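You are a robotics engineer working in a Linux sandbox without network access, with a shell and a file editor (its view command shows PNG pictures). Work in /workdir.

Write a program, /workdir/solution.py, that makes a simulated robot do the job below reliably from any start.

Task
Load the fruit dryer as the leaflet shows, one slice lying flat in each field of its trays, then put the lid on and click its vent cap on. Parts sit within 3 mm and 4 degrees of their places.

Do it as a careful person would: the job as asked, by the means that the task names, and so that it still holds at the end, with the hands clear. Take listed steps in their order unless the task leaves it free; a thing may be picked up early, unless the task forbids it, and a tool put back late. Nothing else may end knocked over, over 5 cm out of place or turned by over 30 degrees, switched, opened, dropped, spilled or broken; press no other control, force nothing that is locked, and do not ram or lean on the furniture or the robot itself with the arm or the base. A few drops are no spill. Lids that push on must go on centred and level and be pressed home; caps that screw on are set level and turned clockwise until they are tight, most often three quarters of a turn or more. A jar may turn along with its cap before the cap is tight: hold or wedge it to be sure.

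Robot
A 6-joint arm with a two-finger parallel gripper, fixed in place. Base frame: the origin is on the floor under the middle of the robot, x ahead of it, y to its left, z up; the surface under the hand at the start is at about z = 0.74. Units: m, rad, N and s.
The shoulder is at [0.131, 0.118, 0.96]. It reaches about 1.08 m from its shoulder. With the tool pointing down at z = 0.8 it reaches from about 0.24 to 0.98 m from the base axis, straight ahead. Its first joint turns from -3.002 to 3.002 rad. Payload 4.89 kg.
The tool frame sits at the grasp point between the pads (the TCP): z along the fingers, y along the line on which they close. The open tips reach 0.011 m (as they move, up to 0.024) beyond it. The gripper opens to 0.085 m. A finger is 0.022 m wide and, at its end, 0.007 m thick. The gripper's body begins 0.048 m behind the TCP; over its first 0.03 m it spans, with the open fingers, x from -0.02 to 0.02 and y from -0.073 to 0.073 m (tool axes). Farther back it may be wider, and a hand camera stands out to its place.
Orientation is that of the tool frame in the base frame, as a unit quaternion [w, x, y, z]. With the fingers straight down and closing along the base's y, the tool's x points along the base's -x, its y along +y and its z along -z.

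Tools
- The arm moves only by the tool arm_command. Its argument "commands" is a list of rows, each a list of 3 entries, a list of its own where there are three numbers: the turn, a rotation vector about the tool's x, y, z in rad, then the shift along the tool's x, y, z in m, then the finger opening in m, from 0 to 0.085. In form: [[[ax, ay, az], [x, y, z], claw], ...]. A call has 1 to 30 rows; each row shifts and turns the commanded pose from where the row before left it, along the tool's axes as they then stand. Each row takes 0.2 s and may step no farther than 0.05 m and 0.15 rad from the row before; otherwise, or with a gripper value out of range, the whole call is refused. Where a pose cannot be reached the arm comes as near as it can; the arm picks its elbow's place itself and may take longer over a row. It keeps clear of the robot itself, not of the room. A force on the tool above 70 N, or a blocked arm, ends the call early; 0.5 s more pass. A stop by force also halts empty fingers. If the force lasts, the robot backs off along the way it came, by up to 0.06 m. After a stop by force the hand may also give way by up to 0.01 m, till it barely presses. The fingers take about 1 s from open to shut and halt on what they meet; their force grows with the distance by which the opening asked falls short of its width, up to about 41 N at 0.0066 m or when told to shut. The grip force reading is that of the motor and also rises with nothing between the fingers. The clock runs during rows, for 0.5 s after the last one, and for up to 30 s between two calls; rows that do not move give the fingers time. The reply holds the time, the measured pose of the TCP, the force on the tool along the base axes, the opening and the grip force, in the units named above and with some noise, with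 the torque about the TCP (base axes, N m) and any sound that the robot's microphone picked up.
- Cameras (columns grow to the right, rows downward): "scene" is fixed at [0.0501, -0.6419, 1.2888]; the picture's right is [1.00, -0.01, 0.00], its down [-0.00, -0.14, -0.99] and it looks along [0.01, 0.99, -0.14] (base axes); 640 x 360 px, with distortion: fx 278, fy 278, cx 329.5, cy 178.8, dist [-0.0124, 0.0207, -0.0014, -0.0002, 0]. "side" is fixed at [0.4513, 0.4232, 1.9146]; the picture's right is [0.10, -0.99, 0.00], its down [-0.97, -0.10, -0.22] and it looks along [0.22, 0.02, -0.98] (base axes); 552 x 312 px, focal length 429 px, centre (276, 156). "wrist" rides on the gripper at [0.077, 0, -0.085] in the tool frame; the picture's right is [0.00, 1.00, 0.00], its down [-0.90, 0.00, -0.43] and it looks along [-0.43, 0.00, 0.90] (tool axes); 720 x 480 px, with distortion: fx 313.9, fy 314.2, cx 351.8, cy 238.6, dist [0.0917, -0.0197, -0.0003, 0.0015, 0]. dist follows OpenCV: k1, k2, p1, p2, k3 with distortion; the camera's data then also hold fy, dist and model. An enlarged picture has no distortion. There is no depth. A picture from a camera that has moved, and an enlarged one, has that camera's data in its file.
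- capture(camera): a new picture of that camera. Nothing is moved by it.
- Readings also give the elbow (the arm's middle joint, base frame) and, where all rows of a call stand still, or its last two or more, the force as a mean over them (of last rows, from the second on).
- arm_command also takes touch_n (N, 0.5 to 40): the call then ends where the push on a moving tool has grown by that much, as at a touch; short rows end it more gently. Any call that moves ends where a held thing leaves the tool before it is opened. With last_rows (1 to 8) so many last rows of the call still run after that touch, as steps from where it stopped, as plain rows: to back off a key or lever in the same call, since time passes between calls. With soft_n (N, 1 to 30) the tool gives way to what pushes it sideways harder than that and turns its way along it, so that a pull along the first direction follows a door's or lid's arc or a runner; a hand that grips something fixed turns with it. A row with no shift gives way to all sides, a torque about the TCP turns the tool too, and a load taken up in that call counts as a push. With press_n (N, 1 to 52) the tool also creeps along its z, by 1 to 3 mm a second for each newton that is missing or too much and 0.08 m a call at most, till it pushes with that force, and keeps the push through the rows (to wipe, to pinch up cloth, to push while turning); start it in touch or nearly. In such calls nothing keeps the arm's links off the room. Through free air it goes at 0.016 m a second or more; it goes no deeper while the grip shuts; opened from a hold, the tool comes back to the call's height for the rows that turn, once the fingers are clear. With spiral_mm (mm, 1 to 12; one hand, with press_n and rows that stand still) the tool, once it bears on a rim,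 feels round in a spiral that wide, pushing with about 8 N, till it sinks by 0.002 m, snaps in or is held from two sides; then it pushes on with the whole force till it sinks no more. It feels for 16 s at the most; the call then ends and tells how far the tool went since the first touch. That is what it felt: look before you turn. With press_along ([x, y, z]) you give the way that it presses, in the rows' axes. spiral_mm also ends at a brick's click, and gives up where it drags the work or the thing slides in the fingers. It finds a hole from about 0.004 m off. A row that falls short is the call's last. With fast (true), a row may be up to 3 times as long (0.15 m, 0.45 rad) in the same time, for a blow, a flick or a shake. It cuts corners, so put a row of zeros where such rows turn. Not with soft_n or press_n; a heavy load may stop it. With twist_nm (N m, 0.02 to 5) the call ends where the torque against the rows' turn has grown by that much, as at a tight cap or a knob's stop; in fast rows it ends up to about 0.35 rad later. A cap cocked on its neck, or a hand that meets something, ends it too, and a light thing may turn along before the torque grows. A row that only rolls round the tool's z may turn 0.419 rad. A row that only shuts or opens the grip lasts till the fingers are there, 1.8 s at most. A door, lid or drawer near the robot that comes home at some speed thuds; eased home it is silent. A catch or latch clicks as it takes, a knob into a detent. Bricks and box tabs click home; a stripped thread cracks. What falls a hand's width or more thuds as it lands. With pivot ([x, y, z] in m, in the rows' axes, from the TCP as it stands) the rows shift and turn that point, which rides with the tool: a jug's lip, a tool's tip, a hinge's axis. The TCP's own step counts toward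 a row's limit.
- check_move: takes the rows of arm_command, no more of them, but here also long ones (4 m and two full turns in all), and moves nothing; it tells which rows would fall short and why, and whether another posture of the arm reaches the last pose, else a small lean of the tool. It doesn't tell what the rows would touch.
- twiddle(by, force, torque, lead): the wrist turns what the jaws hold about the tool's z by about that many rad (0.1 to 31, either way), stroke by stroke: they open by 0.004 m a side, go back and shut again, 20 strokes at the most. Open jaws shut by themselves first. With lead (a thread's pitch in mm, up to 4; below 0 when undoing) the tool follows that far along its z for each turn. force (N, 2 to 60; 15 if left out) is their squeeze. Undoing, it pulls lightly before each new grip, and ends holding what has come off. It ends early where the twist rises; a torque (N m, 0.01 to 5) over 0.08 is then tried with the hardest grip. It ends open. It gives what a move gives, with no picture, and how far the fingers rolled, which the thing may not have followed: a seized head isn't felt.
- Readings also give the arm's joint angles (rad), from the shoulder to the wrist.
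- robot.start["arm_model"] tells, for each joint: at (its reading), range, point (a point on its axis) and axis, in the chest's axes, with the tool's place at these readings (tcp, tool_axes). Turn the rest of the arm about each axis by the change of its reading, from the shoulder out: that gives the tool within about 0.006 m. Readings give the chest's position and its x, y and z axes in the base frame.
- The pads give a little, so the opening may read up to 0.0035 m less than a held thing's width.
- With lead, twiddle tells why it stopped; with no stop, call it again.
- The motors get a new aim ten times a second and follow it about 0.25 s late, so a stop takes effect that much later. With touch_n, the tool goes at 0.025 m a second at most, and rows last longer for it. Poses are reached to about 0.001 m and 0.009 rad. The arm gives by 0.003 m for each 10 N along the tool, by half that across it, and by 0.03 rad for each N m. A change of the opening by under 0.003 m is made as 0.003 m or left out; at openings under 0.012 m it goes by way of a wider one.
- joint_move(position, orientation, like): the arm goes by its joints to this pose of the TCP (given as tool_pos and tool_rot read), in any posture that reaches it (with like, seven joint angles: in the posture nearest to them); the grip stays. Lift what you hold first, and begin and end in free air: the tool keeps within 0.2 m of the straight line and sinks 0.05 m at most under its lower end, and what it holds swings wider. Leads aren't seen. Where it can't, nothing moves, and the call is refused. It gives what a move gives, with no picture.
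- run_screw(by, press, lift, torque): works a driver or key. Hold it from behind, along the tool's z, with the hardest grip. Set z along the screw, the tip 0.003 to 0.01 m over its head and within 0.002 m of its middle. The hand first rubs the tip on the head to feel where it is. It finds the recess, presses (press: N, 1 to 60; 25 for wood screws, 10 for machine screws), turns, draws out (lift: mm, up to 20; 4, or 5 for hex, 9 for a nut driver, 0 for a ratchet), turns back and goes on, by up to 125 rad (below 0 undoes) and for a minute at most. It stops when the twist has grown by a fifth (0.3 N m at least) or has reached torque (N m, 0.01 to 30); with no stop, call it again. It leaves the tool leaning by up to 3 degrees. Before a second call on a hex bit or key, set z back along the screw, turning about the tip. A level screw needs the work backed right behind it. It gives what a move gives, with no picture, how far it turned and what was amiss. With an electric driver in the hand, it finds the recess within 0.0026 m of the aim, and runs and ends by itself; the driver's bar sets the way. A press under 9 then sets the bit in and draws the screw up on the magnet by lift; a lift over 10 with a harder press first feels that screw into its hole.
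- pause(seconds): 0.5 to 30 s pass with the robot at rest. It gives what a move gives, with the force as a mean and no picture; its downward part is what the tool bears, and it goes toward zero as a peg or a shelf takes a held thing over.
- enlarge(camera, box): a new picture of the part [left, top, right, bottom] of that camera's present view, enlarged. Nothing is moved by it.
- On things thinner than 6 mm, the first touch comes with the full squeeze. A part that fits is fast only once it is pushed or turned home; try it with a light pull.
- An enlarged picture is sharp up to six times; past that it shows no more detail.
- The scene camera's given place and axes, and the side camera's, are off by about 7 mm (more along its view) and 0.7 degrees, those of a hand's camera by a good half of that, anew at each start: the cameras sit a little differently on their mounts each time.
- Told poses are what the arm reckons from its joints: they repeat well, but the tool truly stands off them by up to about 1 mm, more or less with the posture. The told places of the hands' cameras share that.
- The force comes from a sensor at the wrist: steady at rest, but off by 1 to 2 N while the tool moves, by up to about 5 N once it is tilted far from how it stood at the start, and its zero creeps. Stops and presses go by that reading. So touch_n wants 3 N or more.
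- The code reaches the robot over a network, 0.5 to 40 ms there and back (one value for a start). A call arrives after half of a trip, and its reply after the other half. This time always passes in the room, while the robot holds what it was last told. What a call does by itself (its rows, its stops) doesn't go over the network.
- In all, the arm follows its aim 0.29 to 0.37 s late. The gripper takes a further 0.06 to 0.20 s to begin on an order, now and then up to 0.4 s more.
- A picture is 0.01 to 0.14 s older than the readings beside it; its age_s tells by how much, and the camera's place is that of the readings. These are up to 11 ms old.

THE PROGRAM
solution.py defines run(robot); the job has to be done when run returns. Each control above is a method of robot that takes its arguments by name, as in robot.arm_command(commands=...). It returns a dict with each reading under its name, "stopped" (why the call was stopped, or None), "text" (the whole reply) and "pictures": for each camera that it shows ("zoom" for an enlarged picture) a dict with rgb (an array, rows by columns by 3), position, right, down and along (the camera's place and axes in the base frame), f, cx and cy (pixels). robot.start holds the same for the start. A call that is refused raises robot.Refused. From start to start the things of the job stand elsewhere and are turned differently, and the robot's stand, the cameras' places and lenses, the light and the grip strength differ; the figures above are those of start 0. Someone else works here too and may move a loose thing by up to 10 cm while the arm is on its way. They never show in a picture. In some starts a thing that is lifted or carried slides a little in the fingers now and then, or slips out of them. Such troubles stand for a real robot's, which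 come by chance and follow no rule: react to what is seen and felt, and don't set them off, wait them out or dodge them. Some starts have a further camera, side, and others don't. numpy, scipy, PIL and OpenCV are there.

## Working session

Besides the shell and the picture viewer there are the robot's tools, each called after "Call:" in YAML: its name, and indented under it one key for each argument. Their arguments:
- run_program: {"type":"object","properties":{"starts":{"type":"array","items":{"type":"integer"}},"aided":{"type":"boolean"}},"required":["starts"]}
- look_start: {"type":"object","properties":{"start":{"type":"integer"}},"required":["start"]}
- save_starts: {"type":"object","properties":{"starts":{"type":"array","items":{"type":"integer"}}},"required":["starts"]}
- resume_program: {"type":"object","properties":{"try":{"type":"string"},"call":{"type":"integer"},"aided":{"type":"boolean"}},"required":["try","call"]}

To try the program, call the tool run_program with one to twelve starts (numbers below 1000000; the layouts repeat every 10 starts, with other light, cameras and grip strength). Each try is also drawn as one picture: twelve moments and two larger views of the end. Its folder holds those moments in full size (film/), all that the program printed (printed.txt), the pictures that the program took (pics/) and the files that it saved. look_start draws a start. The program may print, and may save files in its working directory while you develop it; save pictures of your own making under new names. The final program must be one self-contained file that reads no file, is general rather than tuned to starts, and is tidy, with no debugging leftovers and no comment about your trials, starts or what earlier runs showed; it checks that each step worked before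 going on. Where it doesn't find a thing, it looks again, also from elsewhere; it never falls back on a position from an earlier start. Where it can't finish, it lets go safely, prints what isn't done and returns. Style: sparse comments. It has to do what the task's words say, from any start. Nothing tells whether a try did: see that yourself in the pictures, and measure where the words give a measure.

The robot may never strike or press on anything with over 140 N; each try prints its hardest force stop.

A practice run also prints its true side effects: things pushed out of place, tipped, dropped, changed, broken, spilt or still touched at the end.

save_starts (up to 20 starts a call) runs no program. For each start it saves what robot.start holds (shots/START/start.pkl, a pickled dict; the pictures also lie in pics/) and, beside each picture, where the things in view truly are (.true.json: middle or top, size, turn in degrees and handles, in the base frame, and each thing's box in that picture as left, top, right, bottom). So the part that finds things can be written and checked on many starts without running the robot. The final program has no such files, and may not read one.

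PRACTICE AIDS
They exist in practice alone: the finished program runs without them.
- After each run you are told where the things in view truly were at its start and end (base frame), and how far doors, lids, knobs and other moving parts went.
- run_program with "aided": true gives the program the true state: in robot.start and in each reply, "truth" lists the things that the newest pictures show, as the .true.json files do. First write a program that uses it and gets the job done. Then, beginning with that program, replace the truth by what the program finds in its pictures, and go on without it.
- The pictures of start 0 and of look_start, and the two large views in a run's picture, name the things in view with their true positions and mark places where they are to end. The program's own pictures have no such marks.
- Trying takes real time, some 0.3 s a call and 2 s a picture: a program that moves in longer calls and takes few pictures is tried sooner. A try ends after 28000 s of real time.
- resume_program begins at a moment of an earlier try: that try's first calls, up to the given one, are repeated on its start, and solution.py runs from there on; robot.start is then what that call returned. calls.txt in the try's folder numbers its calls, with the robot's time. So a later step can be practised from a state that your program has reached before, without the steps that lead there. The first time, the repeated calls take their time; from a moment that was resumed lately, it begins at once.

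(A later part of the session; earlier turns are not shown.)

View /workdir/v/side0.png

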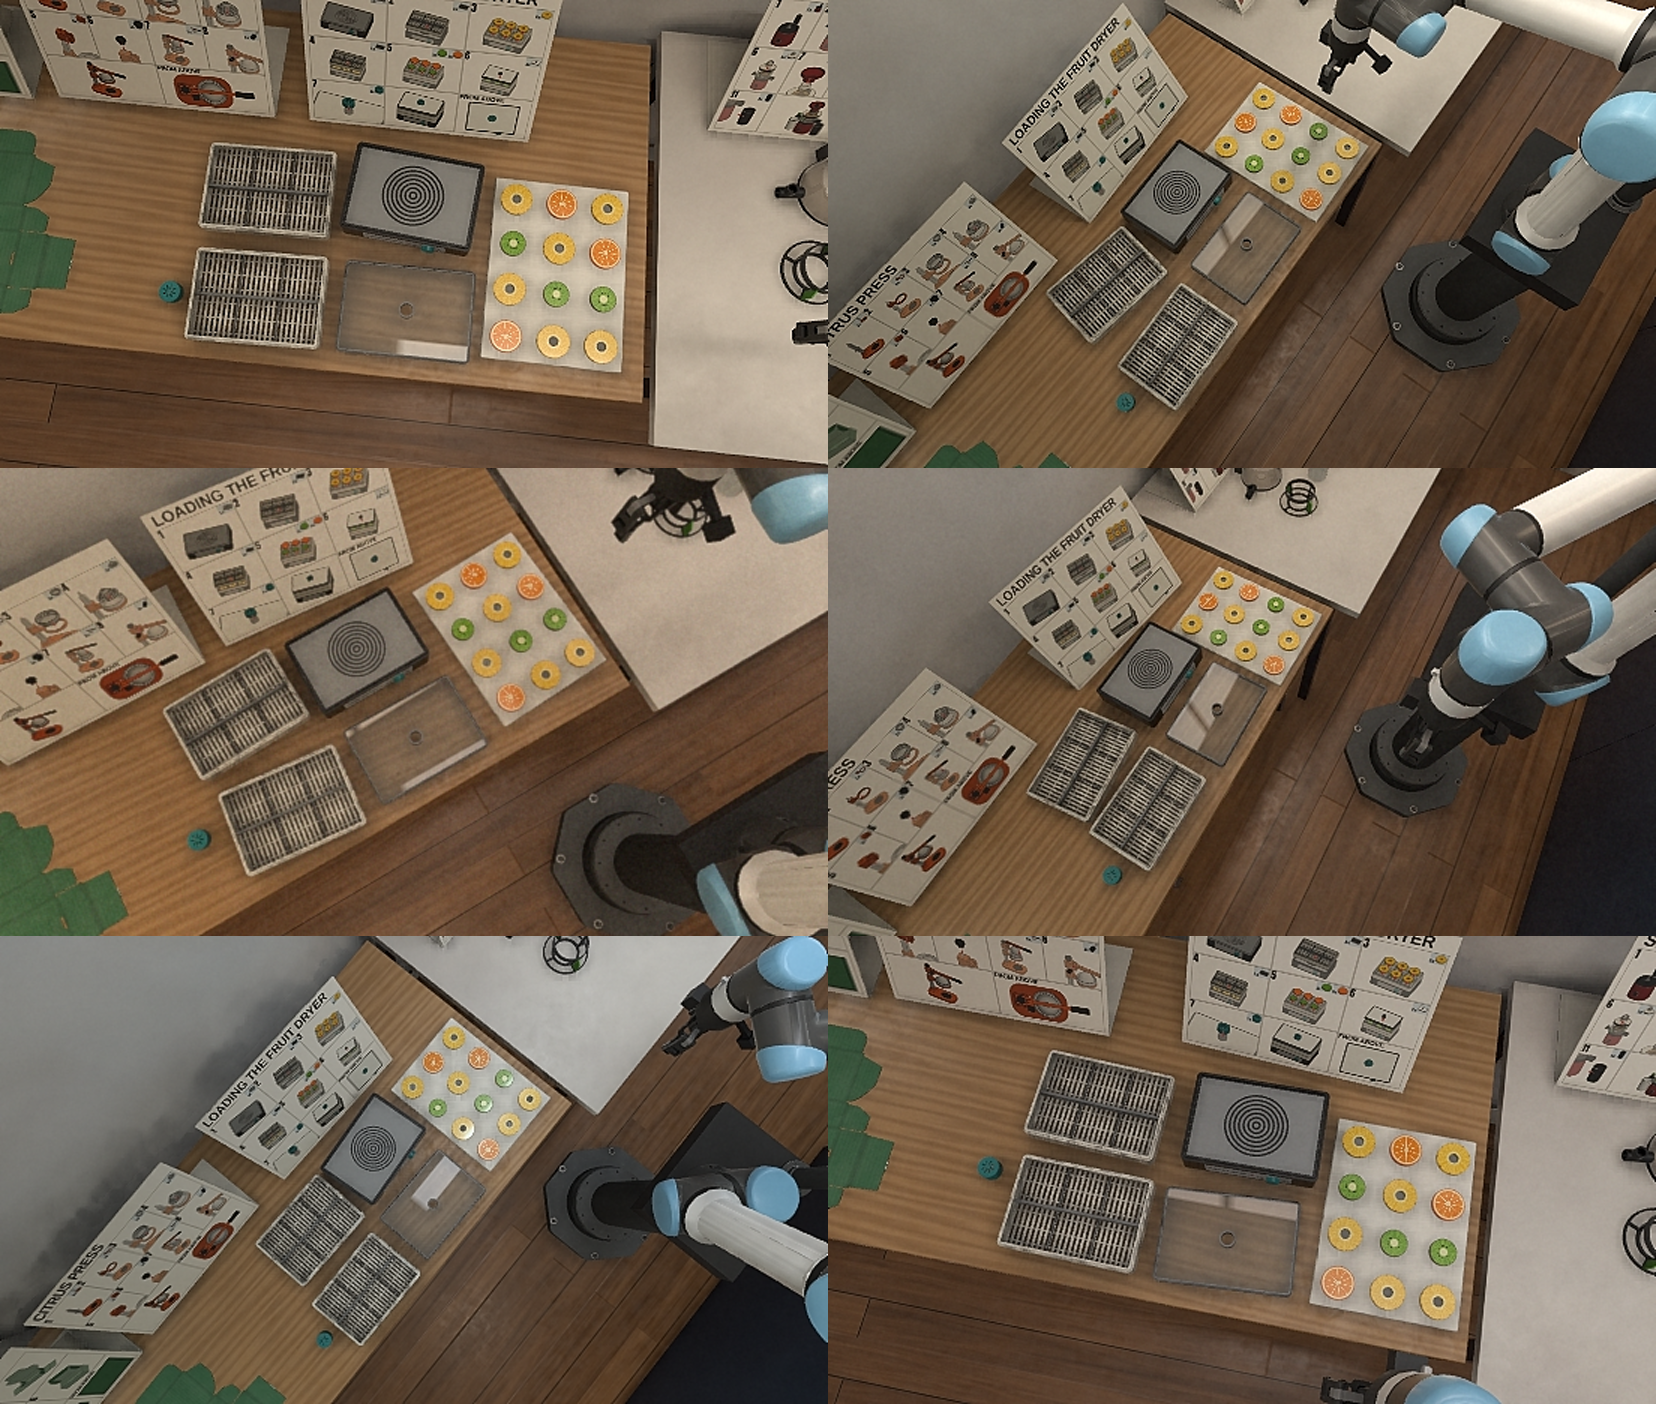

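Call:
look_start:
  start: 5

```text
time_s: 0.0
tool_pos: [0.3827, 0.2115, 1.0607]
tool_rot: [0.001, 0.0, 1.0, 0.0]
ft_force: [0.0, 0.0, 0.0]
moment: [0.0, 0.0, 0.0]
width: 0.0852
gripper_force: 0.1
joint angles: [0.225, -0.298, 0.0, 2.033, 1.735, 1.571, 0.225]
elbow: [-0.064, -0.0211, 1.3661]
chest position: [0.0, -0.0001, 0.9599]
chest axes: [[1.0, 0.0, 0.0], [0.0, 1.0, 0.0], [0.0, 0.0, 1.0]]
pictures: runs/002_start5/pics/000_scene.png, runs/002_start5/pics/000_wrist.png, runs/002_start5/pics/000_side.png
```

```bash
cd /workdir; cat > lib0.py <<'E'
import numpy as np, cv2, pickle
from scipy.spatial.transform import Rotation as Rot

def qmat(q):
    return Rot.from_quat([q[1], q[2], q[3], q[0]]).as_matrix()
def down(yaw=0.0, pitch=0.0):
    return Rot.from_euler('z', yaw).as_matrix() @ Rot.from_euler('y', pitch).as_matrix() @ np.diag([-1., 1, -1])

class Arm:
    def __init__(s, robot):
        s.r = robot; s.last = robot.start; s.w = min(0.085, robot.start['width']); s.n = 0
    @property
    def p(s): return np.array(s.last['tool_pos'])
    @property
    def R(s): return qmat(s.last['tool_rot'])
    def rows(s, p0, R0, p1, R1, w, step=0.045, astep=0.14):
        rv = Rot.from_matrix(R0.T @ R1).as_rotvec()
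        n = max(1, int(np.ceil(max(np.linalg.norm(p1 - p0) / step, np.linalg.norm(rv) / astep))))
        out = []; R = R0
        for i in range(n):
            out.append([list(map(float, rv / n)), list(map(float, R.T @ (p1 - p0) / n)), float(w)])
            R = R @ Rot.from_rotvec(rv / n).as_matrix()
        return out
    def go(s, p, R=None, w=None, step=0.045, **kw):
        if w is not None: s.w = w
        R = s.R if R is None else R
        rows = s.rows(s.p, s.R, np.array(p, float), R, s.w, step)
        for i in range(0, len(rows), 30):
            s.last = s.r.arm_command(commands=rows[i:i + 30], **kw)
        print('go', np.round(p, 4), '->', s.last['tool_pos'], 'aerr', np.round(Rot.from_matrix(s.R.T @ R).as_rotvec(), 4), s.last['stopped'], 'F', s.last['ft_force'], 'w', s.last['width'], s.last['gripper_force'], 't', s.last['time_s'], list(s.last.get('pictures', {})))
        return s.last
    def snap(s, name, box=None, cam='wrist'):
        r = s.r.capture(camera=cam) if box is None else s.r.enlarge(camera=cam, box=box)
        pic = r['pictures'][cam if box is None else 'zoom']
        pickle.dump({'pic': pic, 'read': {k: v for k, v in r.items() if k != 'pictures'}, 'last': {k: v for k, v in s.last.items() if k != 'pictures'}}, open(f'x_{name}.pkl', 'wb'))
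        cv2.imwrite(f'x_{name}.png', pic['rgb'][..., ::-1])
        return pic
E
cat lib0.py > solution.py; cat >> solution.py <<'E'

def run(robot):
    a = Arm(robot)
    a.go([0.55, 0.3, 1.05], down())
    print(a.last['text'])
    a.go([0.60, 0.42, 1.05], down())
    a.snap('over')
    a.go([0.70, 0.42, 1.05], down(0, -0.6))
    a.snap('leaf')
    a.snap('leafz', [180, 60, 540, 300])
    a.go([0.78, 0.42, 1.0], down(0, -0.6))
    a.snap('leaf2')
    for i in range(3):
        for j in range(3):
            a.snap(f'leaf2_{i}{j}', [120+i*150, 20+j*110, 120+i*150+210, 20+j*110+140])
    a.go([0.70, 0.42, 1.0], down())
    a.go([0.72, 0.45, 0.92], down())
    a.snap('base')
    a.go([0.52, 0.44, 0.90], down())
    a.snap('lid')
    a.go([0.52, 0.70, 0.90], down())
    a.snap('tray')
    a.go([0.52, 0.86, 0.88], down())
    a.snap('cap')
    a.go([0.60, 0.17, 0.92], down())
    a.snap('board')
E
```

```text
(no output)
```

Call:
run_program:
  starts: [0]
  aided: true

```text
start 0: the program ran to its end; ended at 22 s after 28 calls; force stops 0; side effects: none; picture: runs/003_start0/film.png
truly, at the start (base frame, m): fruit dryer base middle [0.765, 0.45, 0.771], turned -95.0 degrees; drying tray middle [0.564, 0.706, 0.756], turned -89.0 degrees; pineapple ring middle [0.793, 0.259, 0.757], turned -91.0 degrees; pineapple ring middle [0.708, 0.176, 0.757], turned -24.0 degrees; pineapple ring middle [0.54, 0.094, 0.757], turned 43.0 degrees; pineapple ring middle [0.792, 0.091, 0.757], turned 110.0 degrees; pineapple ring middle [0.625, 0.261, 0.757], turned 177.0 degrees; pineapple ring middle [0.54, 0.178, 0.757], turned -116.0 degrees; drying tray middle [0.763, 0.716, 0.756], turned -89.0 degrees; orange slice middle [0.708, 0.092, 0.757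], turned -91.0 degrees; orange slice middle [0.541, 0.262, 0.757], turned -24.0 degrees; orange slice middle [0.792, 0.175, 0.757], turned 43.0 degrees; kiwi slice middle [0.709, 0.26, 0.757], turned 110.0 degrees; kiwi slice middle [0.624, 0.093, 0.757], turned 177.0 degrees; kiwi slice middle [0.624, 0.177, 0.757], turned -116.0 degrees; dryer lid middle [0.568, 0.44, 0.758], turned -90.0 degrees
truly, at the end (base frame, m): fruit dryer base middle [0.765, 0.45, 0.771], turned -95.0 degrees; drying tray middle [0.564, 0.706, 0.756], turned -89.0 degrees; pineapple ring middle [0.793, 0.259, 0.757], turned -91.0 degrees; pineapple ring middle [0.708, 0.176, 0.757], turned -24.0 degrees; pineapple ring middle [0.54, 0.094, 0.757], turned 43.0 degrees; pineapple ring middle [0.792, 0.091, 0.757], turned 110.0 degrees; pineapple ring middle [0.625, 0.261, 0.757], turned 177.0 degrees; pineapple ring middle [0.54, 0.178, 0.757], turned -116.0 degrees; drying tray middle [0.763, 0.716, 0.756], turned -89.0 degrees; orange slice middle [0.708, 0.092, 0.757], turned -91.0 degrees; orange slice middle [0.541, 0.262, 0.757], turned -24.0 degrees; orange slice middle [0.792, 0.175, 0.757], turned 43.0 degrees; kiwi slice middle [0.709, 0.26, 0.757], turned 110.0 degrees; kiwi slice middle [0.624, 0.093, 0.757], turned 177.0 degrees; kiwi slice middle [0.624, 0.177, 0.757], turned -116.0 degrees; dryer lid middle [0.568, 0.44, 0.758], turned -90.0 degrees
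go [0.55 0.3  1.05] -> [0.5497, 0.3007, 1.0493] aerr [-0.004 -0.004  0.002] None F [-0.1, -0.6, -0.2] w 0.0851 0.0 t 2.8 []
time_s: 2.8
tool_pos: [0.5497, 0.3007, 1.0493]
tool_rot: [-0.002, -0.001, 1.0, -0.002]
ft_force: [-0.1, -0.6, -0.2]
moment: [0.07, -0.04, 0.01]
width: 0.0851
gripper_force: 0.0
joint angles: [0.316, 0.183, 0.0, 1.609, 1.789, 1.574, 0.314]
elbow: [0.1311, 0.031, 1.378]
joints allow a turn about the tool's z of: [2.618, -3.316]
chest position: [0.0001, -0.0001, 0.9599]
chest axes: [[1.0, 0.0001, 0.0], [-0.0001, 1.0, 0.0], [0.0, 0.0, 1.0]]
go [0.6  0.42 1.05] -> [0.6005, 0.4194, 1.0511] aerr [0.002 0.004 0.002] None F [0.1, -0.4, 0.0] w 0.0851 0.1 t 4.1 []
go [0.7  0.42 1.05] -> [0.6993, 0.4195, 1.05] aerr [-0.0024 -0.0033 -0.0076] None F [-1.9, 0.4, 1.3] w 0.0851 0.0 t 5.9 []
go [0.78 0.42 1.  ] -> [0.7805, 0.4195, 1.0001] aerr [ 0.     -0.0014  0.    ] None F [-1.7, 0.9, 1.1] w 0.0851 0.1 t 7.3 []
go [0.7  0.42 1.  ] -> [0.7004, 0.42, 1.0002] aerr [0.002 0.01  0.   ] None F [0.3, -0.3, -0.2] w 0.0851 0.1 t 9.5 []
go [0.72 0.45 0.92] -> [0.7191, 0.4497, 0.9196] aerr [-0.002 -0.004  0.   ] None F [0.4, -0.3, -0.5] w 0.0851 0.2 t 10.7 []
go [0.52 0.44 0.9 ] -> [0.52, 0.4398, 0.8999] aerr [ 0.    -0.002  0.   ] None F [-0.2, -0.2, 0.1] w 0.0851 0.0 t 12.4 []
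go [0.52 0.7  0.9 ] -> [0.5202, 0.7003, 0.8995] aerr [ 0.    -0.004  0.   ] None F [0.0, -0.7, -0.1] w 0.0851 0.1 t 15.4 []
go [0.52 0.86 0.88] -> [0.5191, 0.786, 0.8886] aerr [0.002 0.006 0.008] None F [-0.1, -0.9, 0.2] w 0.0851 0.1 t 17.1 []
go [0.6  0.17 0.92] -> [0.5969, 0.171, 0.9203] aerr [ 0.002  0.004 -0.002] None F [0.0, -0.3, -0.2] w 0.0851 0.2 t 21.8 []
```

```bash
cd /workdir; ls runs/003_start0 runs/003_start0/pics; cat runs/003_start0/calls.txt | cut -c1-200
```

```text
runs/003_start0:
calls.txt
film
film.png
pics
printed.txt
solution.py
x_base.pkl
x_base.png
x_board.pkl
x_board.png
x_cap.pkl
x_cap.png
x_leaf.pkl
x_leaf.png
x_leaf2.pkl
x_leaf2.png
x_leaf2_00.pkl
x_leaf2_00.png
x_leaf2_01.pkl
x_leaf2_01.png
x_leaf2_02.pkl
x_leaf2_02.png
x_leaf2_10.pkl
x_leaf2_10.png
x_leaf2_11.pkl
x_leaf2_11.png
x_leaf2_12.pkl
x_leaf2_12.png
x_leaf2_20.pkl
x_leaf2_20.png
x_leaf2_21.pkl
x_leaf2_21.png
x_leaf2_22.pkl
x_leaf2_22.png
x_leafz.pkl
x_leafz.png
x_lid.pkl
x_lid.png
x_over.pkl
x_over.png
x_tray.pkl
x_tray.png

runs/003_start0/pics:
000_scene.json
000_scene.png
000_side.json
000_side.png
000_wrist.json
000_wrist.png
003_wrist.json
003_wrist.png
006_wrist.json
006_wrist.png
007_zoom.json
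007_zoom.png
009_wrist.json
009_wrist.png
010_zoom.json
010_zoom.png
011_zoom.json
011_zoom.png
012_zoom.json
012_zoom.png
013_zoom.json
013_zoom.png
014_zoom.json
014_zoom.png
015_zoom.json
015_zoom.png
016_zoom.json
016_zoom.png
017_zoom.json
017_zoom.png
018_zoom.json
018_zoom.png
021_wrist.json
021_wrist.png
024_wrist.json
024_wrist.png
026_wrist.json
026_wrist.png
028_wrist.json
028_wrist.png
031_wrist.json
031_wrist.png
1 2.8 s arm_command
2 4.1 s arm_command
3 4.1 s capture
4 5.9 s arm_command
5 5.9 s capture
6 5.9 s enlarge
7 7.3 s arm_command
8 7.3 s capture
9 7.4 s enlarge
10 7.4 s enlarge
11 7.5 s enlarge
12 7.5 s enlarge
13 7.6 s enlarge
14 7.6 s enlarge
15 7.7 s enlarge
16 7.7 s enlarge
17 7.8 s enlarge
18 9.5 s arm_command
19 10.7 s arm_command
20 10.7 s capture
21 12.4 s arm_command
22 12.5 s capture
23 15.4 s arm_command
24 15.4 s capture
25 17.1 s arm_command
26 17.1 s capture
27 21.8 s arm_command
28 21.9 s capture
```

View /workdir/runs/003_start0/film.png

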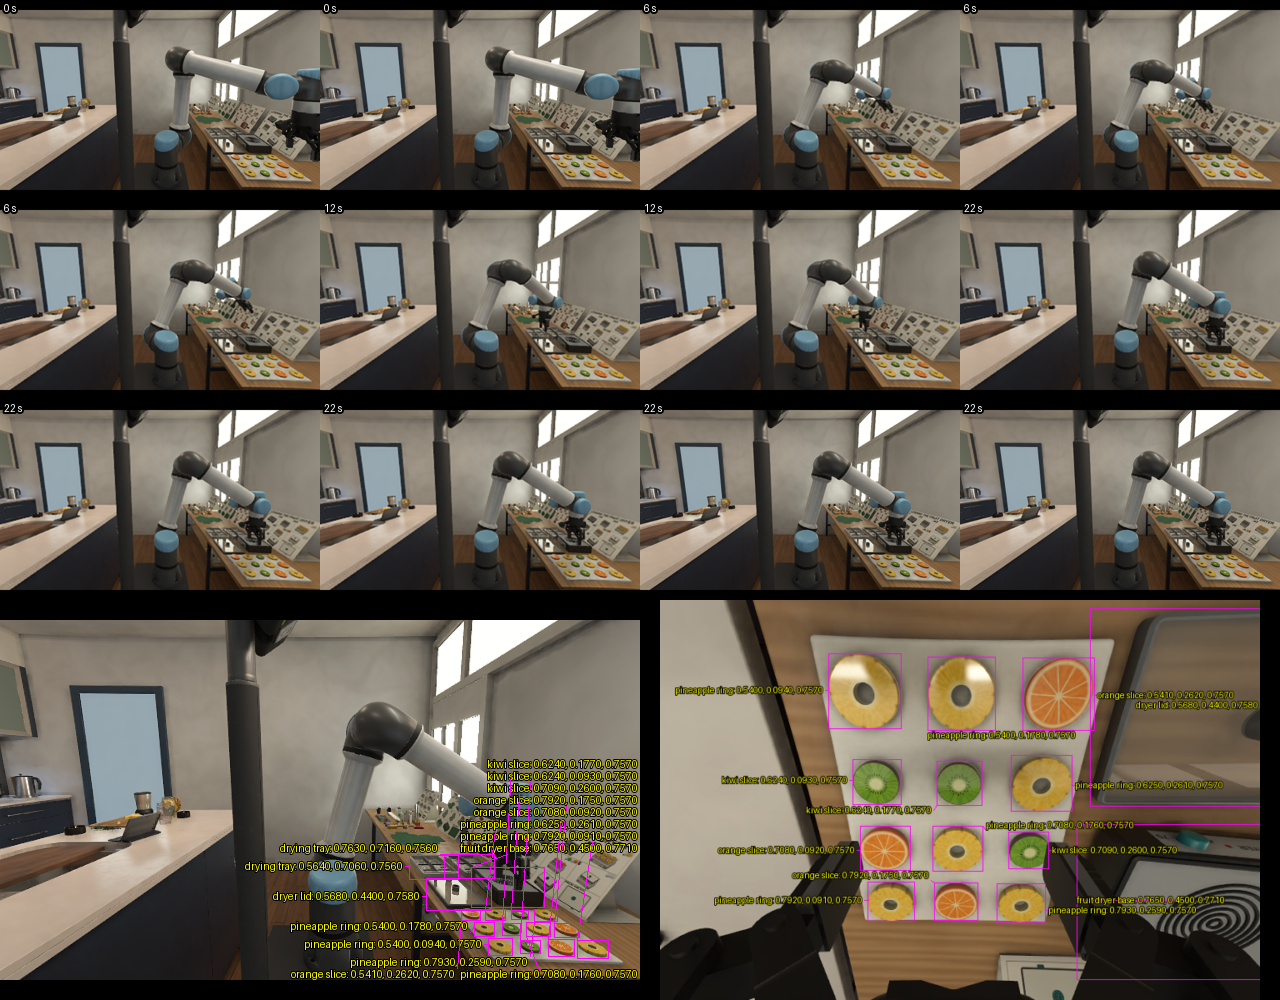

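View /workdir/runs/003_start0/x_leaf2.png

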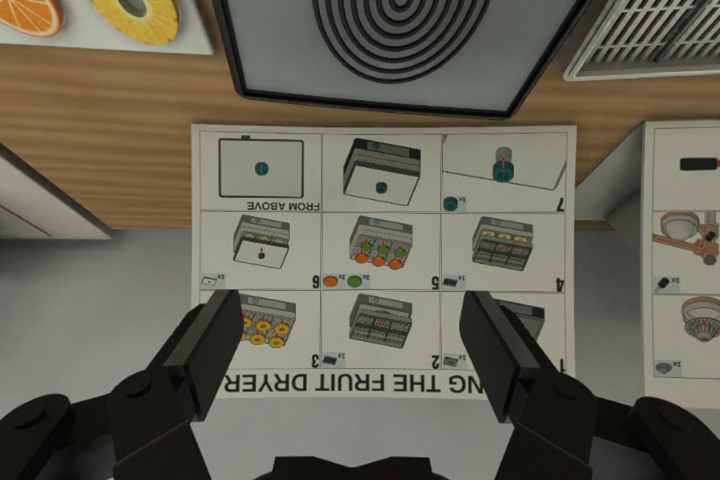

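View /workdir/runs/003_start0/x_leafz.png

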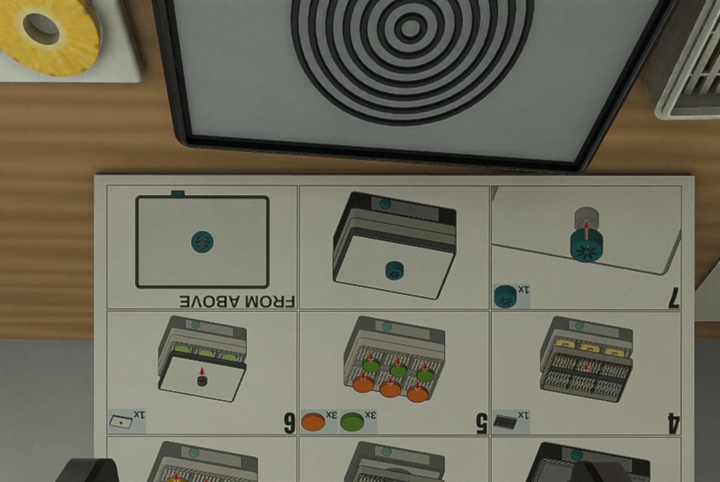

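```bash
cd /workdir; python3 -c "
import cv2,numpy as np
r='runs/003_start0/'
ims=[cv2.imread(r+f'x_{n}.png') for n in ['base','lid','tray','cap']]
cv2.imwrite('v/a.png',np.vstack([np.hstack(ims[i:i+2]) for i in (0,2)]))
ims=[cv2.imread(r+f'x_leaf2_{n}.png')[::-1,::-1] for n in ['21','11','01','22','12','02']]
print([i.shape for i in ims])
cv2.imwrite('v/b.png',np.vstack([np.hstack(ims[i:i+3]) for i in (3,0)]))
"; cat runs/003_start0/pics/010_zoom.json
```

```text
[(482, 720, 3), (482, 720, 3), (482, 720, 3), (482, 720, 3), (482, 720, 3), (482, 720, 3)]
{"position": [0.6701, 0.4195, 1.0271], "right": [0.0004, 1.0, 0.0006], "down": [0.5033, -0.0008, 0.8641], "along": [0.8641, -0.0, -0.5033], "f": 1119.5, "cx": 794.5, "cy": 750.4, "age_s": 0.093}
```

View /workdir/v/a.png

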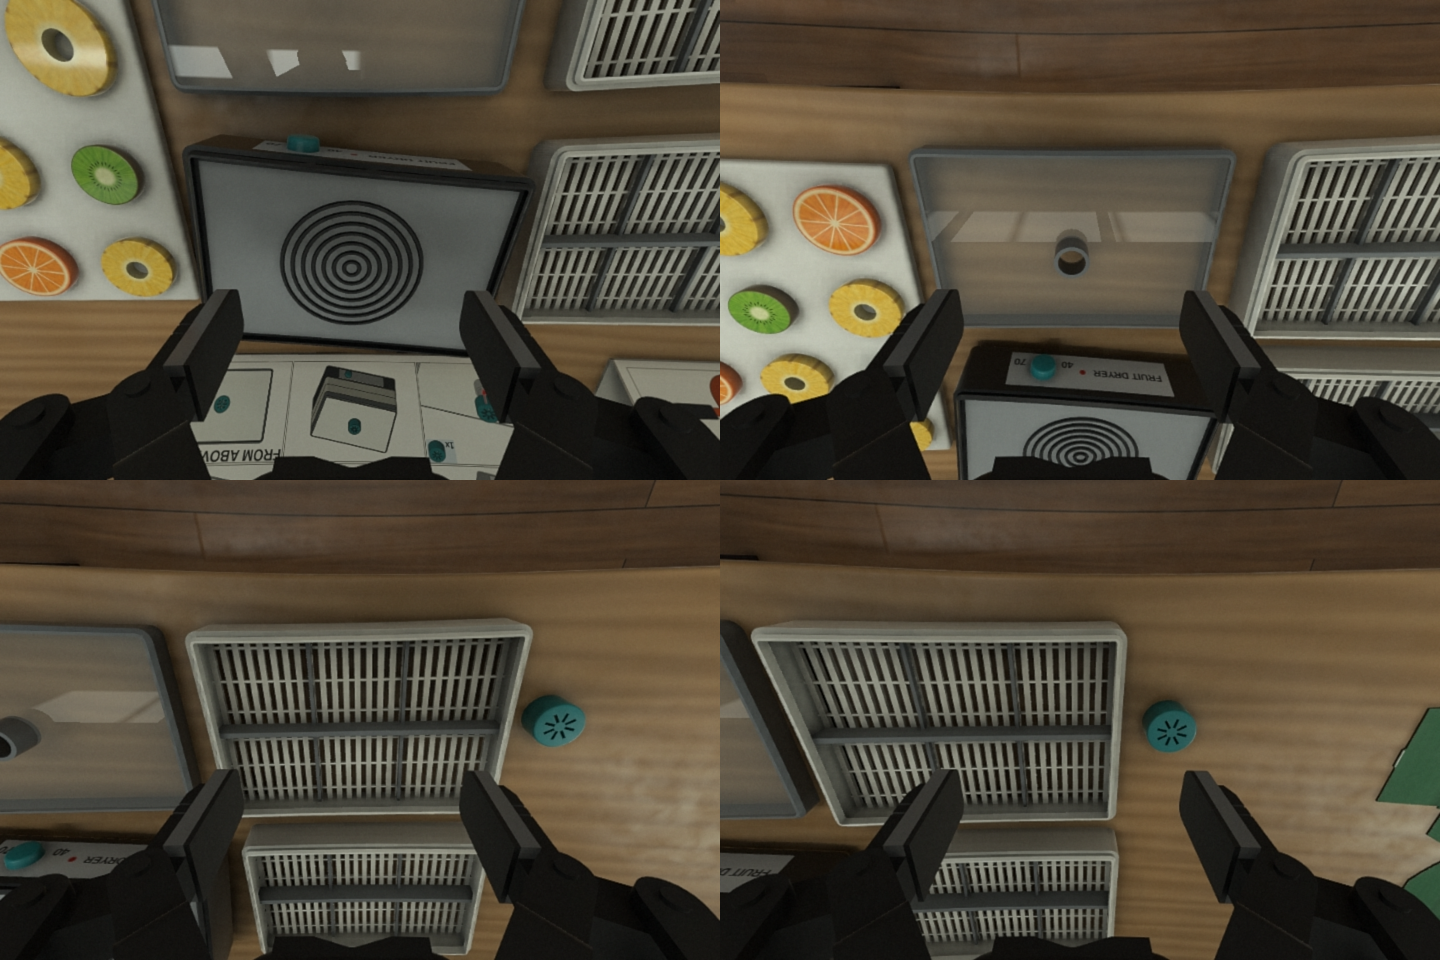

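View /workdir/v/b.png

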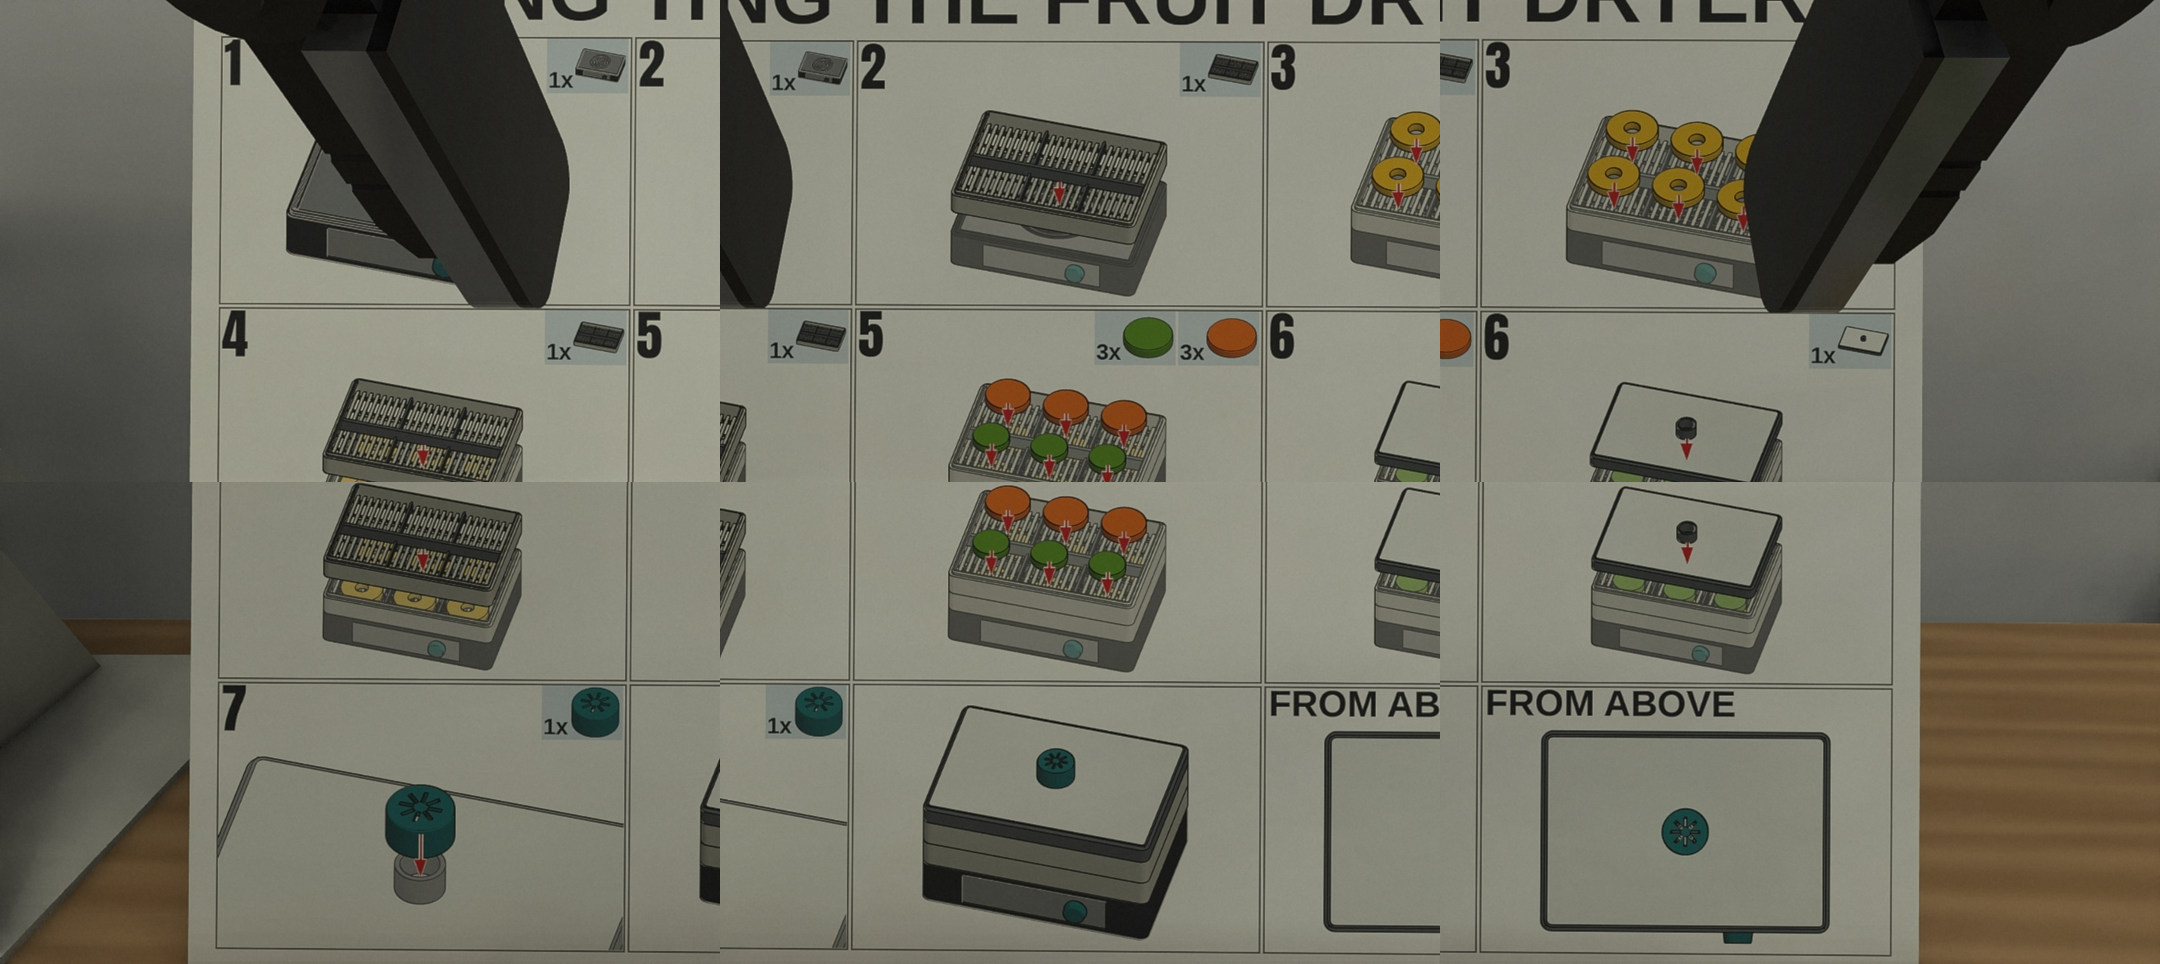

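```bash
cd /workdir; cat >> lib0.py <<'E'

CAM_P = np.array([0.077, 0, -0.085])
CAM_R = np.array([[0, 1, 0], [-0.903, 0, -0.43], [-0.43, 0, 0.903]]).T
def aim(target, dist, yaw, pitch=0.0):
    R = down(yaw, pitch)
    c = np.array(target) - dist * (R @ CAM_R[:, 2]) 
    return c - R @ CAM_P, R
def proj(pic, X):
    X = np.atleast_2d(X) - pic['position']
    x = X @ pic['right'] / (X @ pic['along']); y = X @ pic['down'] / (X @ pic['along'])
    if 'dist' in pic:
        k1, k2, p1, p2, k3 = pic['dist']; r2 = x * x + y * y; g = 1 + k1 * r2 + k2 * r2 * r2
        x, y = x * g + 2 * p1 * x * y + p2 * (r2 + 2 * x * x), y * g + p1 * (r2 + 2 * y * y) + 2 * p2 * x * y
    return np.stack([pic['f'] * x + pic['cx'], pic.get('fy', pic['f']) * y + pic['cy']], 1)
def zbox(pic, X, w=150):
    u, v = proj(pic, X)[0]; h = w * 2 / 3
    l = int(np.clip(u - w / 2, 0, 720 - w)); t = int(np.clip(v - h / 2, 0, 480 - h))
    return [l, t, l + w, int(t + h)]
E
cat lib0.py > solution.py; cat >> solution.py <<'E'

def run(robot):
    a = Arm(robot)
    def view(name, tg, dist, yaw, pitch, zs):
        p, R = aim(tg, dist, yaw, pitch)
        a.go([a.p[0], a.p[1], max(a.p[2], 0.93)])
        a.go([p[0], p[1], max(p[2], 0.93)], R)
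        a.go(p, R); a.last = robot.pause(seconds=0.5)
        pic = a.snap(name)
        for i, (X, w) in enumerate(zs):
            a.snap(f'{name}_z{i}', zbox(pic, X, w))
    a.go([0.55, 0.2, 1.02], down())
    for i, (yaw, d) in enumerate([(0, 0.3), (1.4, 0.28), (-1.4, 0.28), (2.6, 0.3), (0, 0.42)]):
        view(f'cal{i}', [0.66, 0.18, 0.762], d, yaw, 0, [])
    T = np.array([0.564, 0.706, 0.76])
    cs = [(T + [sx * 0.075, sy * 0.11, 0.005], 150) for sx, sy in [(-1, -1), (1, -1), (-1, 1)]]
    view('trayA', T + [0.02, 0, 0], 0.23, 0, 0, [(T, 420), (T, 150)] + cs)
    view('trayB', T + [0, 0.02, 0], 0.24, 1.57, 0, [(T, 420), (T, 150)] + cs)
    view('trayC', T + [-0.05, -0.05, 0], 0.22, 0.5, -0.7, [(T, 420), (T, 150)] + cs)
    L = np.array([0.568, 0.44, 0.76])
    cs = [(L + [sx * 0.078, sy * 0.113, -0.005], 150) for sx, sy in [(-1, -1), (1, -1), (-1, 1)]]
    view('lidA', L + [0.02, 0, 0], 0.23, 0, 0, [(L, 420), (L, 120)] + cs)
    view('lidB', L + [0.0, 0.02, 0], 0.23, 1.57, 0, [(L, 420), (L, 120)] + cs)
    view('lidC', L + [-0.03, 0, 0], 0.24, 0.3, -0.7, [(L, 420), (L, 120)] + cs)
    B = np.array([0.769, 0.45, 0.80])
    cs = [(B + [sx * 0.078 + sy * 0.01, sy * 0.113 - sx * 0.007, 0], 150) for sx, sy in [(-1, -1), (1, -1), (-1, 1)]]
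    view('baseA', B + [0.02, 0, 0], 0.23, 0, 0, [(B, 420), (B, 150)] + cs)
    view('baseB', B + [0, 0.02, 0], 0.25, 1.3, 0, [(B, 420), (B, 150)] + cs)
    view('baseC', B + [-0.05, 0, 0], 0.24, 0.3, -0.7, [(B, 420), (B, 150)] + cs)
    C = np.array([0.555, 0.865, 0.75])
    view('capA', C, 0.2, 1.0, -0.4, [(C, 150)])
    view('capB', C, 0.25, 1.3, -0.7, [(C, 150)])
    a.go([0.5, 0.6, 1.0], down())
E
```

```text
(no output)
```

Call:
run_program:
  starts: [0]
  aided: true

```text
start 0: the program ran to its end; ended at 105 s after 129 calls; force stops 0; side effects: none; picture: runs/004_start0/film.png
truly, at the start (base frame, m): fruit dryer base middle [0.765, 0.45, 0.771], turned -95.0 degrees; drying tray middle [0.564, 0.706, 0.756], turned -89.0 degrees; pineapple ring middle [0.793, 0.259, 0.757], turned -91.0 degrees; pineapple ring middle [0.708, 0.176, 0.757], turned -24.0 degrees; pineapple ring middle [0.54, 0.094, 0.757], turned 43.0 degrees; pineapple ring middle [0.792, 0.091, 0.757], turned 110.0 degrees; pineapple ring middle [0.625, 0.261, 0.757], turned 177.0 degrees; pineapple ring middle [0.54, 0.178, 0.757], turned -116.0 degrees; drying tray middle [0.763, 0.716, 0.756], turned -89.0 degrees; orange slice middle [0.708, 0.092, 0.757], turned -91.0 degrees; orange slice middle [0.541, 0.262, 0.757], turned -24.0 degrees; orange slice middle [0.792, 0.175, 0.757], turned 43.0 degrees; kiwi slice middle [0.709, 0.26, 0.757], turned 110.0 degrees; kiwi slice middle [0.624, 0.093, 0.757], turned 177.0 degrees; kiwi slice middle [0.624, 0.177, 0.757], turned -116.0 degrees; dryer lid middle [0.568, 0.44, 0.758], turned -90.0 degrees
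truly, at the end (base frame, m): fruit dryer base middle [0.765, 0.45, 0.771], turned -95.0 degrees; drying tray middle [0.564, 0.706, 0.756], turned -89.0 degrees; pineapple ring middle [0.793, 0.259, 0.757], turned -91.0 degrees; pineapple ring middle [0.708, 0.176, 0.757], turned -24.0 degrees; pineapple ring middle [0.54, 0.094, 0.757], turned 43.0 degrees; pineapple ring middle [0.792, 0.091, 0.757], turned 110.0 degrees; pineapple ring middle [0.625, 0.261, 0.757], turned 177.0 degrees; pineapple ring middle [0.54, 0.178, 0.757], turned -116.0 degrees; drying tray middle [0.763, 0.716, 0.756], turned -89.0 degrees; orange slice middle [0.708, 0.092, 0.757], turned -91.0 degrees; orange slice middle [0.541, 0.262, 0.757], turned -24.0 degrees; orange slice middle [0.792, 0.175, 0.757], turned 43.0 degrees; kiwi slice middle [0.709, 0.26, 0.757], turned 110.0 degrees; kiwi slice middle [0.624, 0.093, 0.757], turned 177.0 degrees; kiwi slice middle [0.624, 0.177, 0.757], turned -116.0 degrees; dryer lid middle [0.568, 0.44, 0.758], turned -90.0 degrees
-0.0042 -0.0049] None F [0.0, -0.4, -0.2] w 0.0851 0.0 t 65.2 []
go [0.5678 0.4378 0.93  ] -> [0.5678, 0.438, 0.9297] aerr [-0.0014 -0.0014 -0.    ] None F [-0.1, -0.3, -0.6] w 0.0851 0.2 t 67.7 []
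go [0.4378 0.409  0.93  ] -> [0.4375, 0.4087, 0.9309] aerr [ 0.0018 -0.0001  0.0006] None F [-1.3, 1.1, 0.1] w 0.0851 0.1 t 70.7 []
go [0.4378 0.409  0.8439] -> [0.4382, 0.4089, 0.8442] aerr [-0.0004 -0.0021 -0.0007] None F [-2.0, 0.8, 0.5] w 0.0851 0.0 t 71.8 []
go [0.438  0.4092 0.93  ] -> [0.4377, 0.4099, 0.9298] aerr [ 0.0007 -0.0001  0.0019] None F [-1.9, 0.9, 0.1] w 0.0851 0.1 t 74.3 []
go [0.7671 0.45   0.93  ] -> [0.7671, 0.449, 0.9302] aerr [-0.008  0.002 -0.002] None F [-0.3, -0.4, 0.1] w 0.0851 0.0 t 76.7 []
go [0.7671 0.45   0.9227] -> [0.7672, 0.4505, 0.9232] aerr [ 0.004  0.002 -0.002] None F [0.2, -0.2, -0.2] w 0.0851 0.1 t 77.6 []
go [0.7671 0.4505 0.93  ] -> [0.767, 0.4503, 0.9295] aerr [0. 0. 0.] None F [0.3, -0.2, -0.4] w 0.0851 0.1 t 79.8 []
go [0.7608 0.4406 0.9408] -> [0.7615, 0.4402, 0.9404] aerr [ 0.0028 -0.0004  0.0042] None F [0.1, -0.4, -0.4] w 0.0851 0.0 t 82.6 []
go [0.7608 0.4406 0.9408] -> [0.7607, 0.4413, 0.9404] aerr [ 0.0032  0.0024 -0.003 ] None F [0.6, -0.2, -0.2] w 0.0851 0.0 t 83.5 []
go [0.7607 0.4413 0.9404] -> [0.7607, 0.4413, 0.9404] aerr [0. 0. 0.] None F [0.0, -0.4, -0.2] w 0.0851 0.1 t 85.7 []
go [0.6188 0.419  0.93  ] -> [0.6195, 0.4185, 0.9308] aerr [-0.001   0.0016 -0.0005] None F [-1.5, 1.0, 0.4] w 0.0851 0.0 t 88.2 []
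go [0.6188 0.419  0.8839] -> [0.6186, 0.4191, 0.8836] aerr [-0.     -0.0003  0.0013] None F [-1.9, 0.8, 0.8] w 0.0851 0.0 t 89.3 []
go [0.6187 0.4191 0.93  ] -> [0.619, 0.4188, 0.9293] aerr [0. 0. 0.] None F [-1.2, 0.8, 0.6] w 0.0851 0.1 t 91.8 []
go [0.5304 0.8267 0.93  ] -> [0.5298, 0.827, 0.9299] aerr [-0.0028 -0.0021 -0.0046] None F [-0.9, -0.1, -0.6] w 0.0851 0.0 t 94.5 []
go [0.5304 0.8267 0.8345] -> [0.5307, 0.8268, 0.8349] aerr [ 0.0005 -0.0007  0.003 ] None F [-0.8, -0.2, -0.5] w 0.0851 0.0 t 95.8 []
go [0.5308 0.8268 0.93  ] -> [0.5308, 0.827, 0.9293] aerr [0. 0. 0.] None F [-0.5, -0.5, -0.4] w 0.0851 0.1 t 98.3 []
go [0.5245 0.7552 0.93  ] -> [0.5244, 0.7549, 0.9303] aerr [ 0.0018  0.0018 -0.0017] None F [-0.7, 0.3, -0.3] w 0.0851 0.0 t 99.9 []
go [0.5245 0.7552 0.838 ] -> [0.525, 0.755, 0.8375] aerr [ 0.0003  0.0007 -0.0012] None F [-0.9, -0.6, -0.9] w 0.0851 0.0 t 101.2 []
go [0.5 0.6 1. ] -> [0.4991, 0.6, 1.0001] aerr [0.004 0.008 0.006] None F [-0.2, 0.3, 0.1] w 0.0851 0.0 t 105.3 []
```

```bash
cd /workdir; cat > mont.py <<'E'
import sys,cv2,numpy as np
out,cols,w=sys.argv[1],int(sys.argv[2]),int(sys.argv[3])
ims=[cv2.imread(f) for f in sys.argv[4:]]
h=w*2//3
def fit(i):
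    s=min(w/i.shape[1],h/i.shape[0]); i=cv2.resize(i,None,fx=s,fy=s,interpolation=cv2.INTER_AREA if s<1 else cv2.INTER_CUBIC)
    o=np.zeros((h,w,3),np.uint8); o[:i.shape[0],:i.shape[1]]=i[:h,:w]; return o
ims=[fit(i) for i in ims]
while len(ims)%cols: ims.append(np.zeros_like(ims[0]))
cv2.imwrite(out,np.vstack([np.hstack(ims[i:i+cols]) for i in range(0,len(ims),cols)]))
E
r=runs/004_start0; python3 mont.py v/a.png 2 720 $r/x_trayA_z0.png $r/x_trayA_z2.png $r/x_trayB_z0.png $r/x_trayB_z1.png $r/x_trayC_z0.png $r/x_trayC_z2.png
```

```text
(no output)
```

View /workdir/v/a.png

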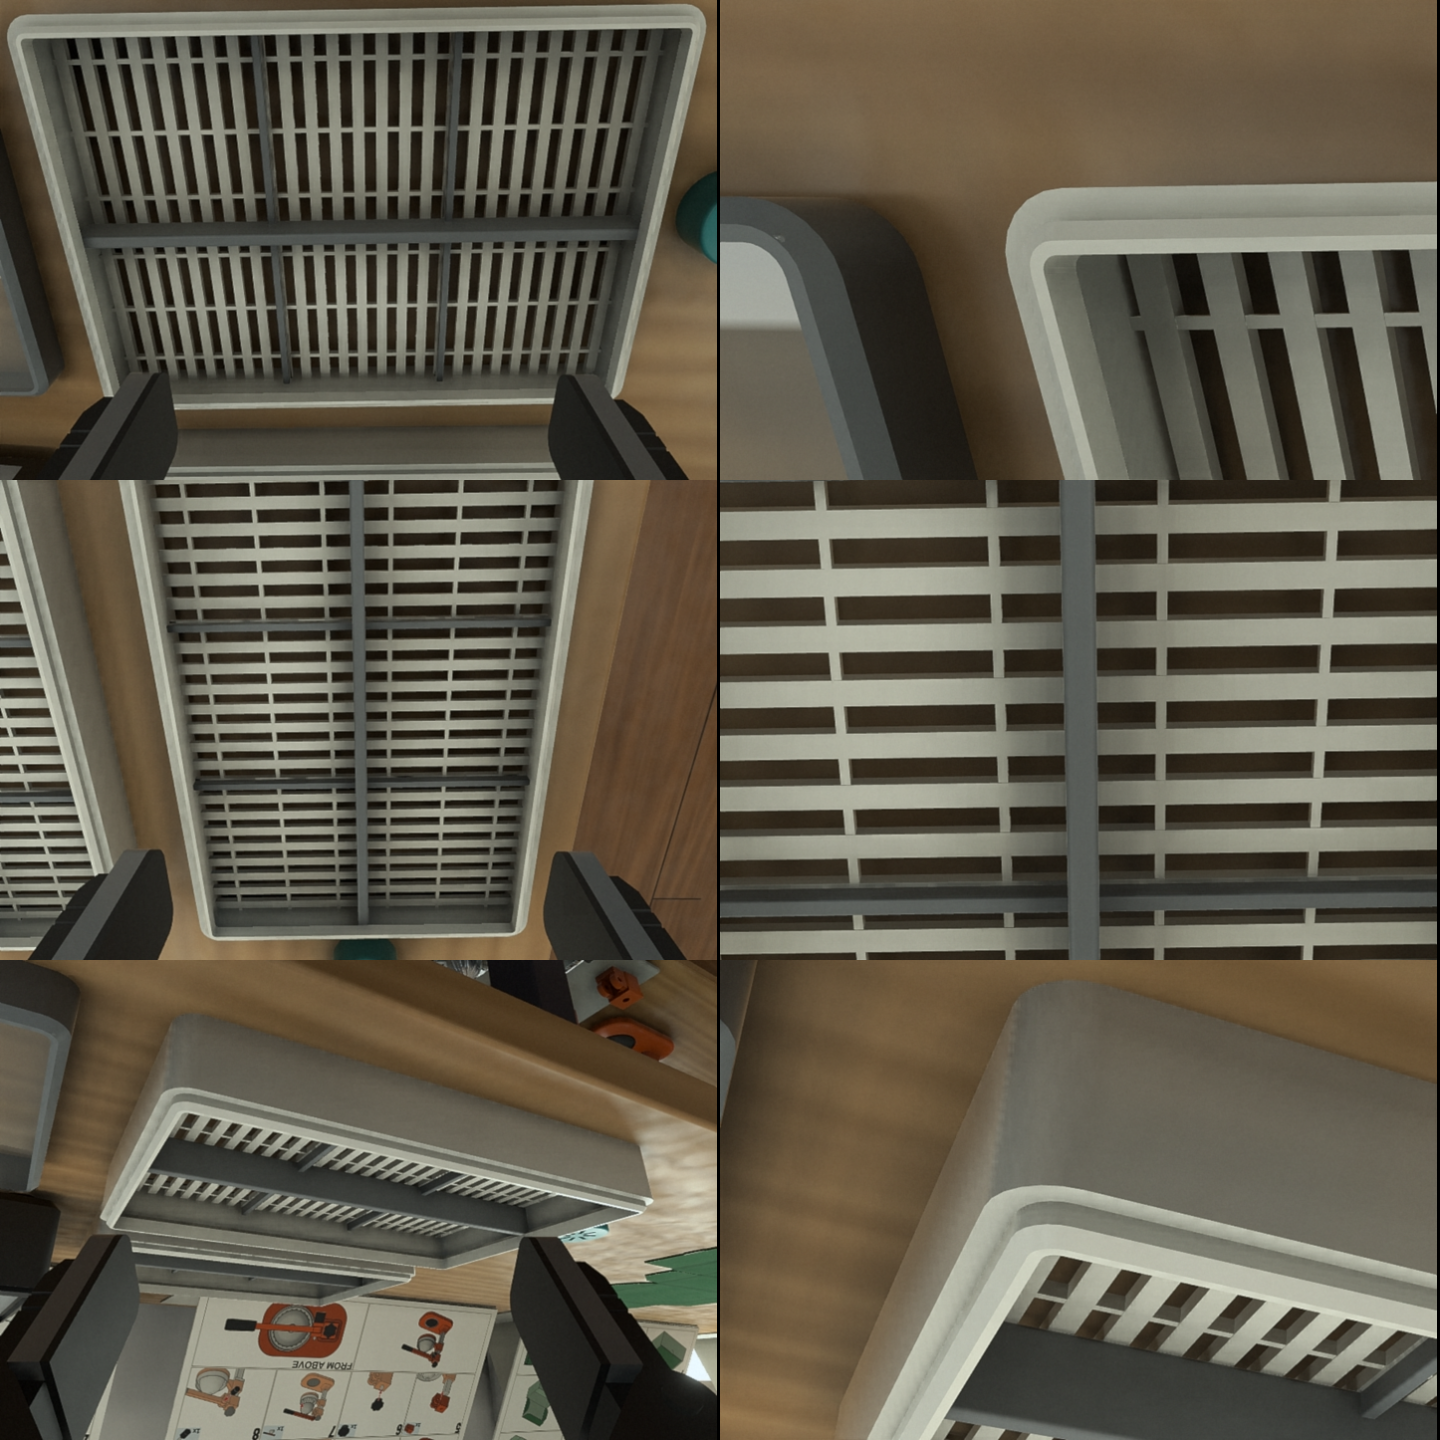

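```bash
cd /workdir; r=runs/004_start0; python3 mont.py v/a.png 3 600 $r/x_lidA_z0.png $r/x_lidC_z1.png $r/x_lidC_z2.png $r/x_baseA_z0.png $r/x_baseA_z2.png $r/x_baseC_z2.png $r/x_capA_z0.png $r/x_capB_z0.png $r/x_lidB_z1.png
```

```text
(no output)
```

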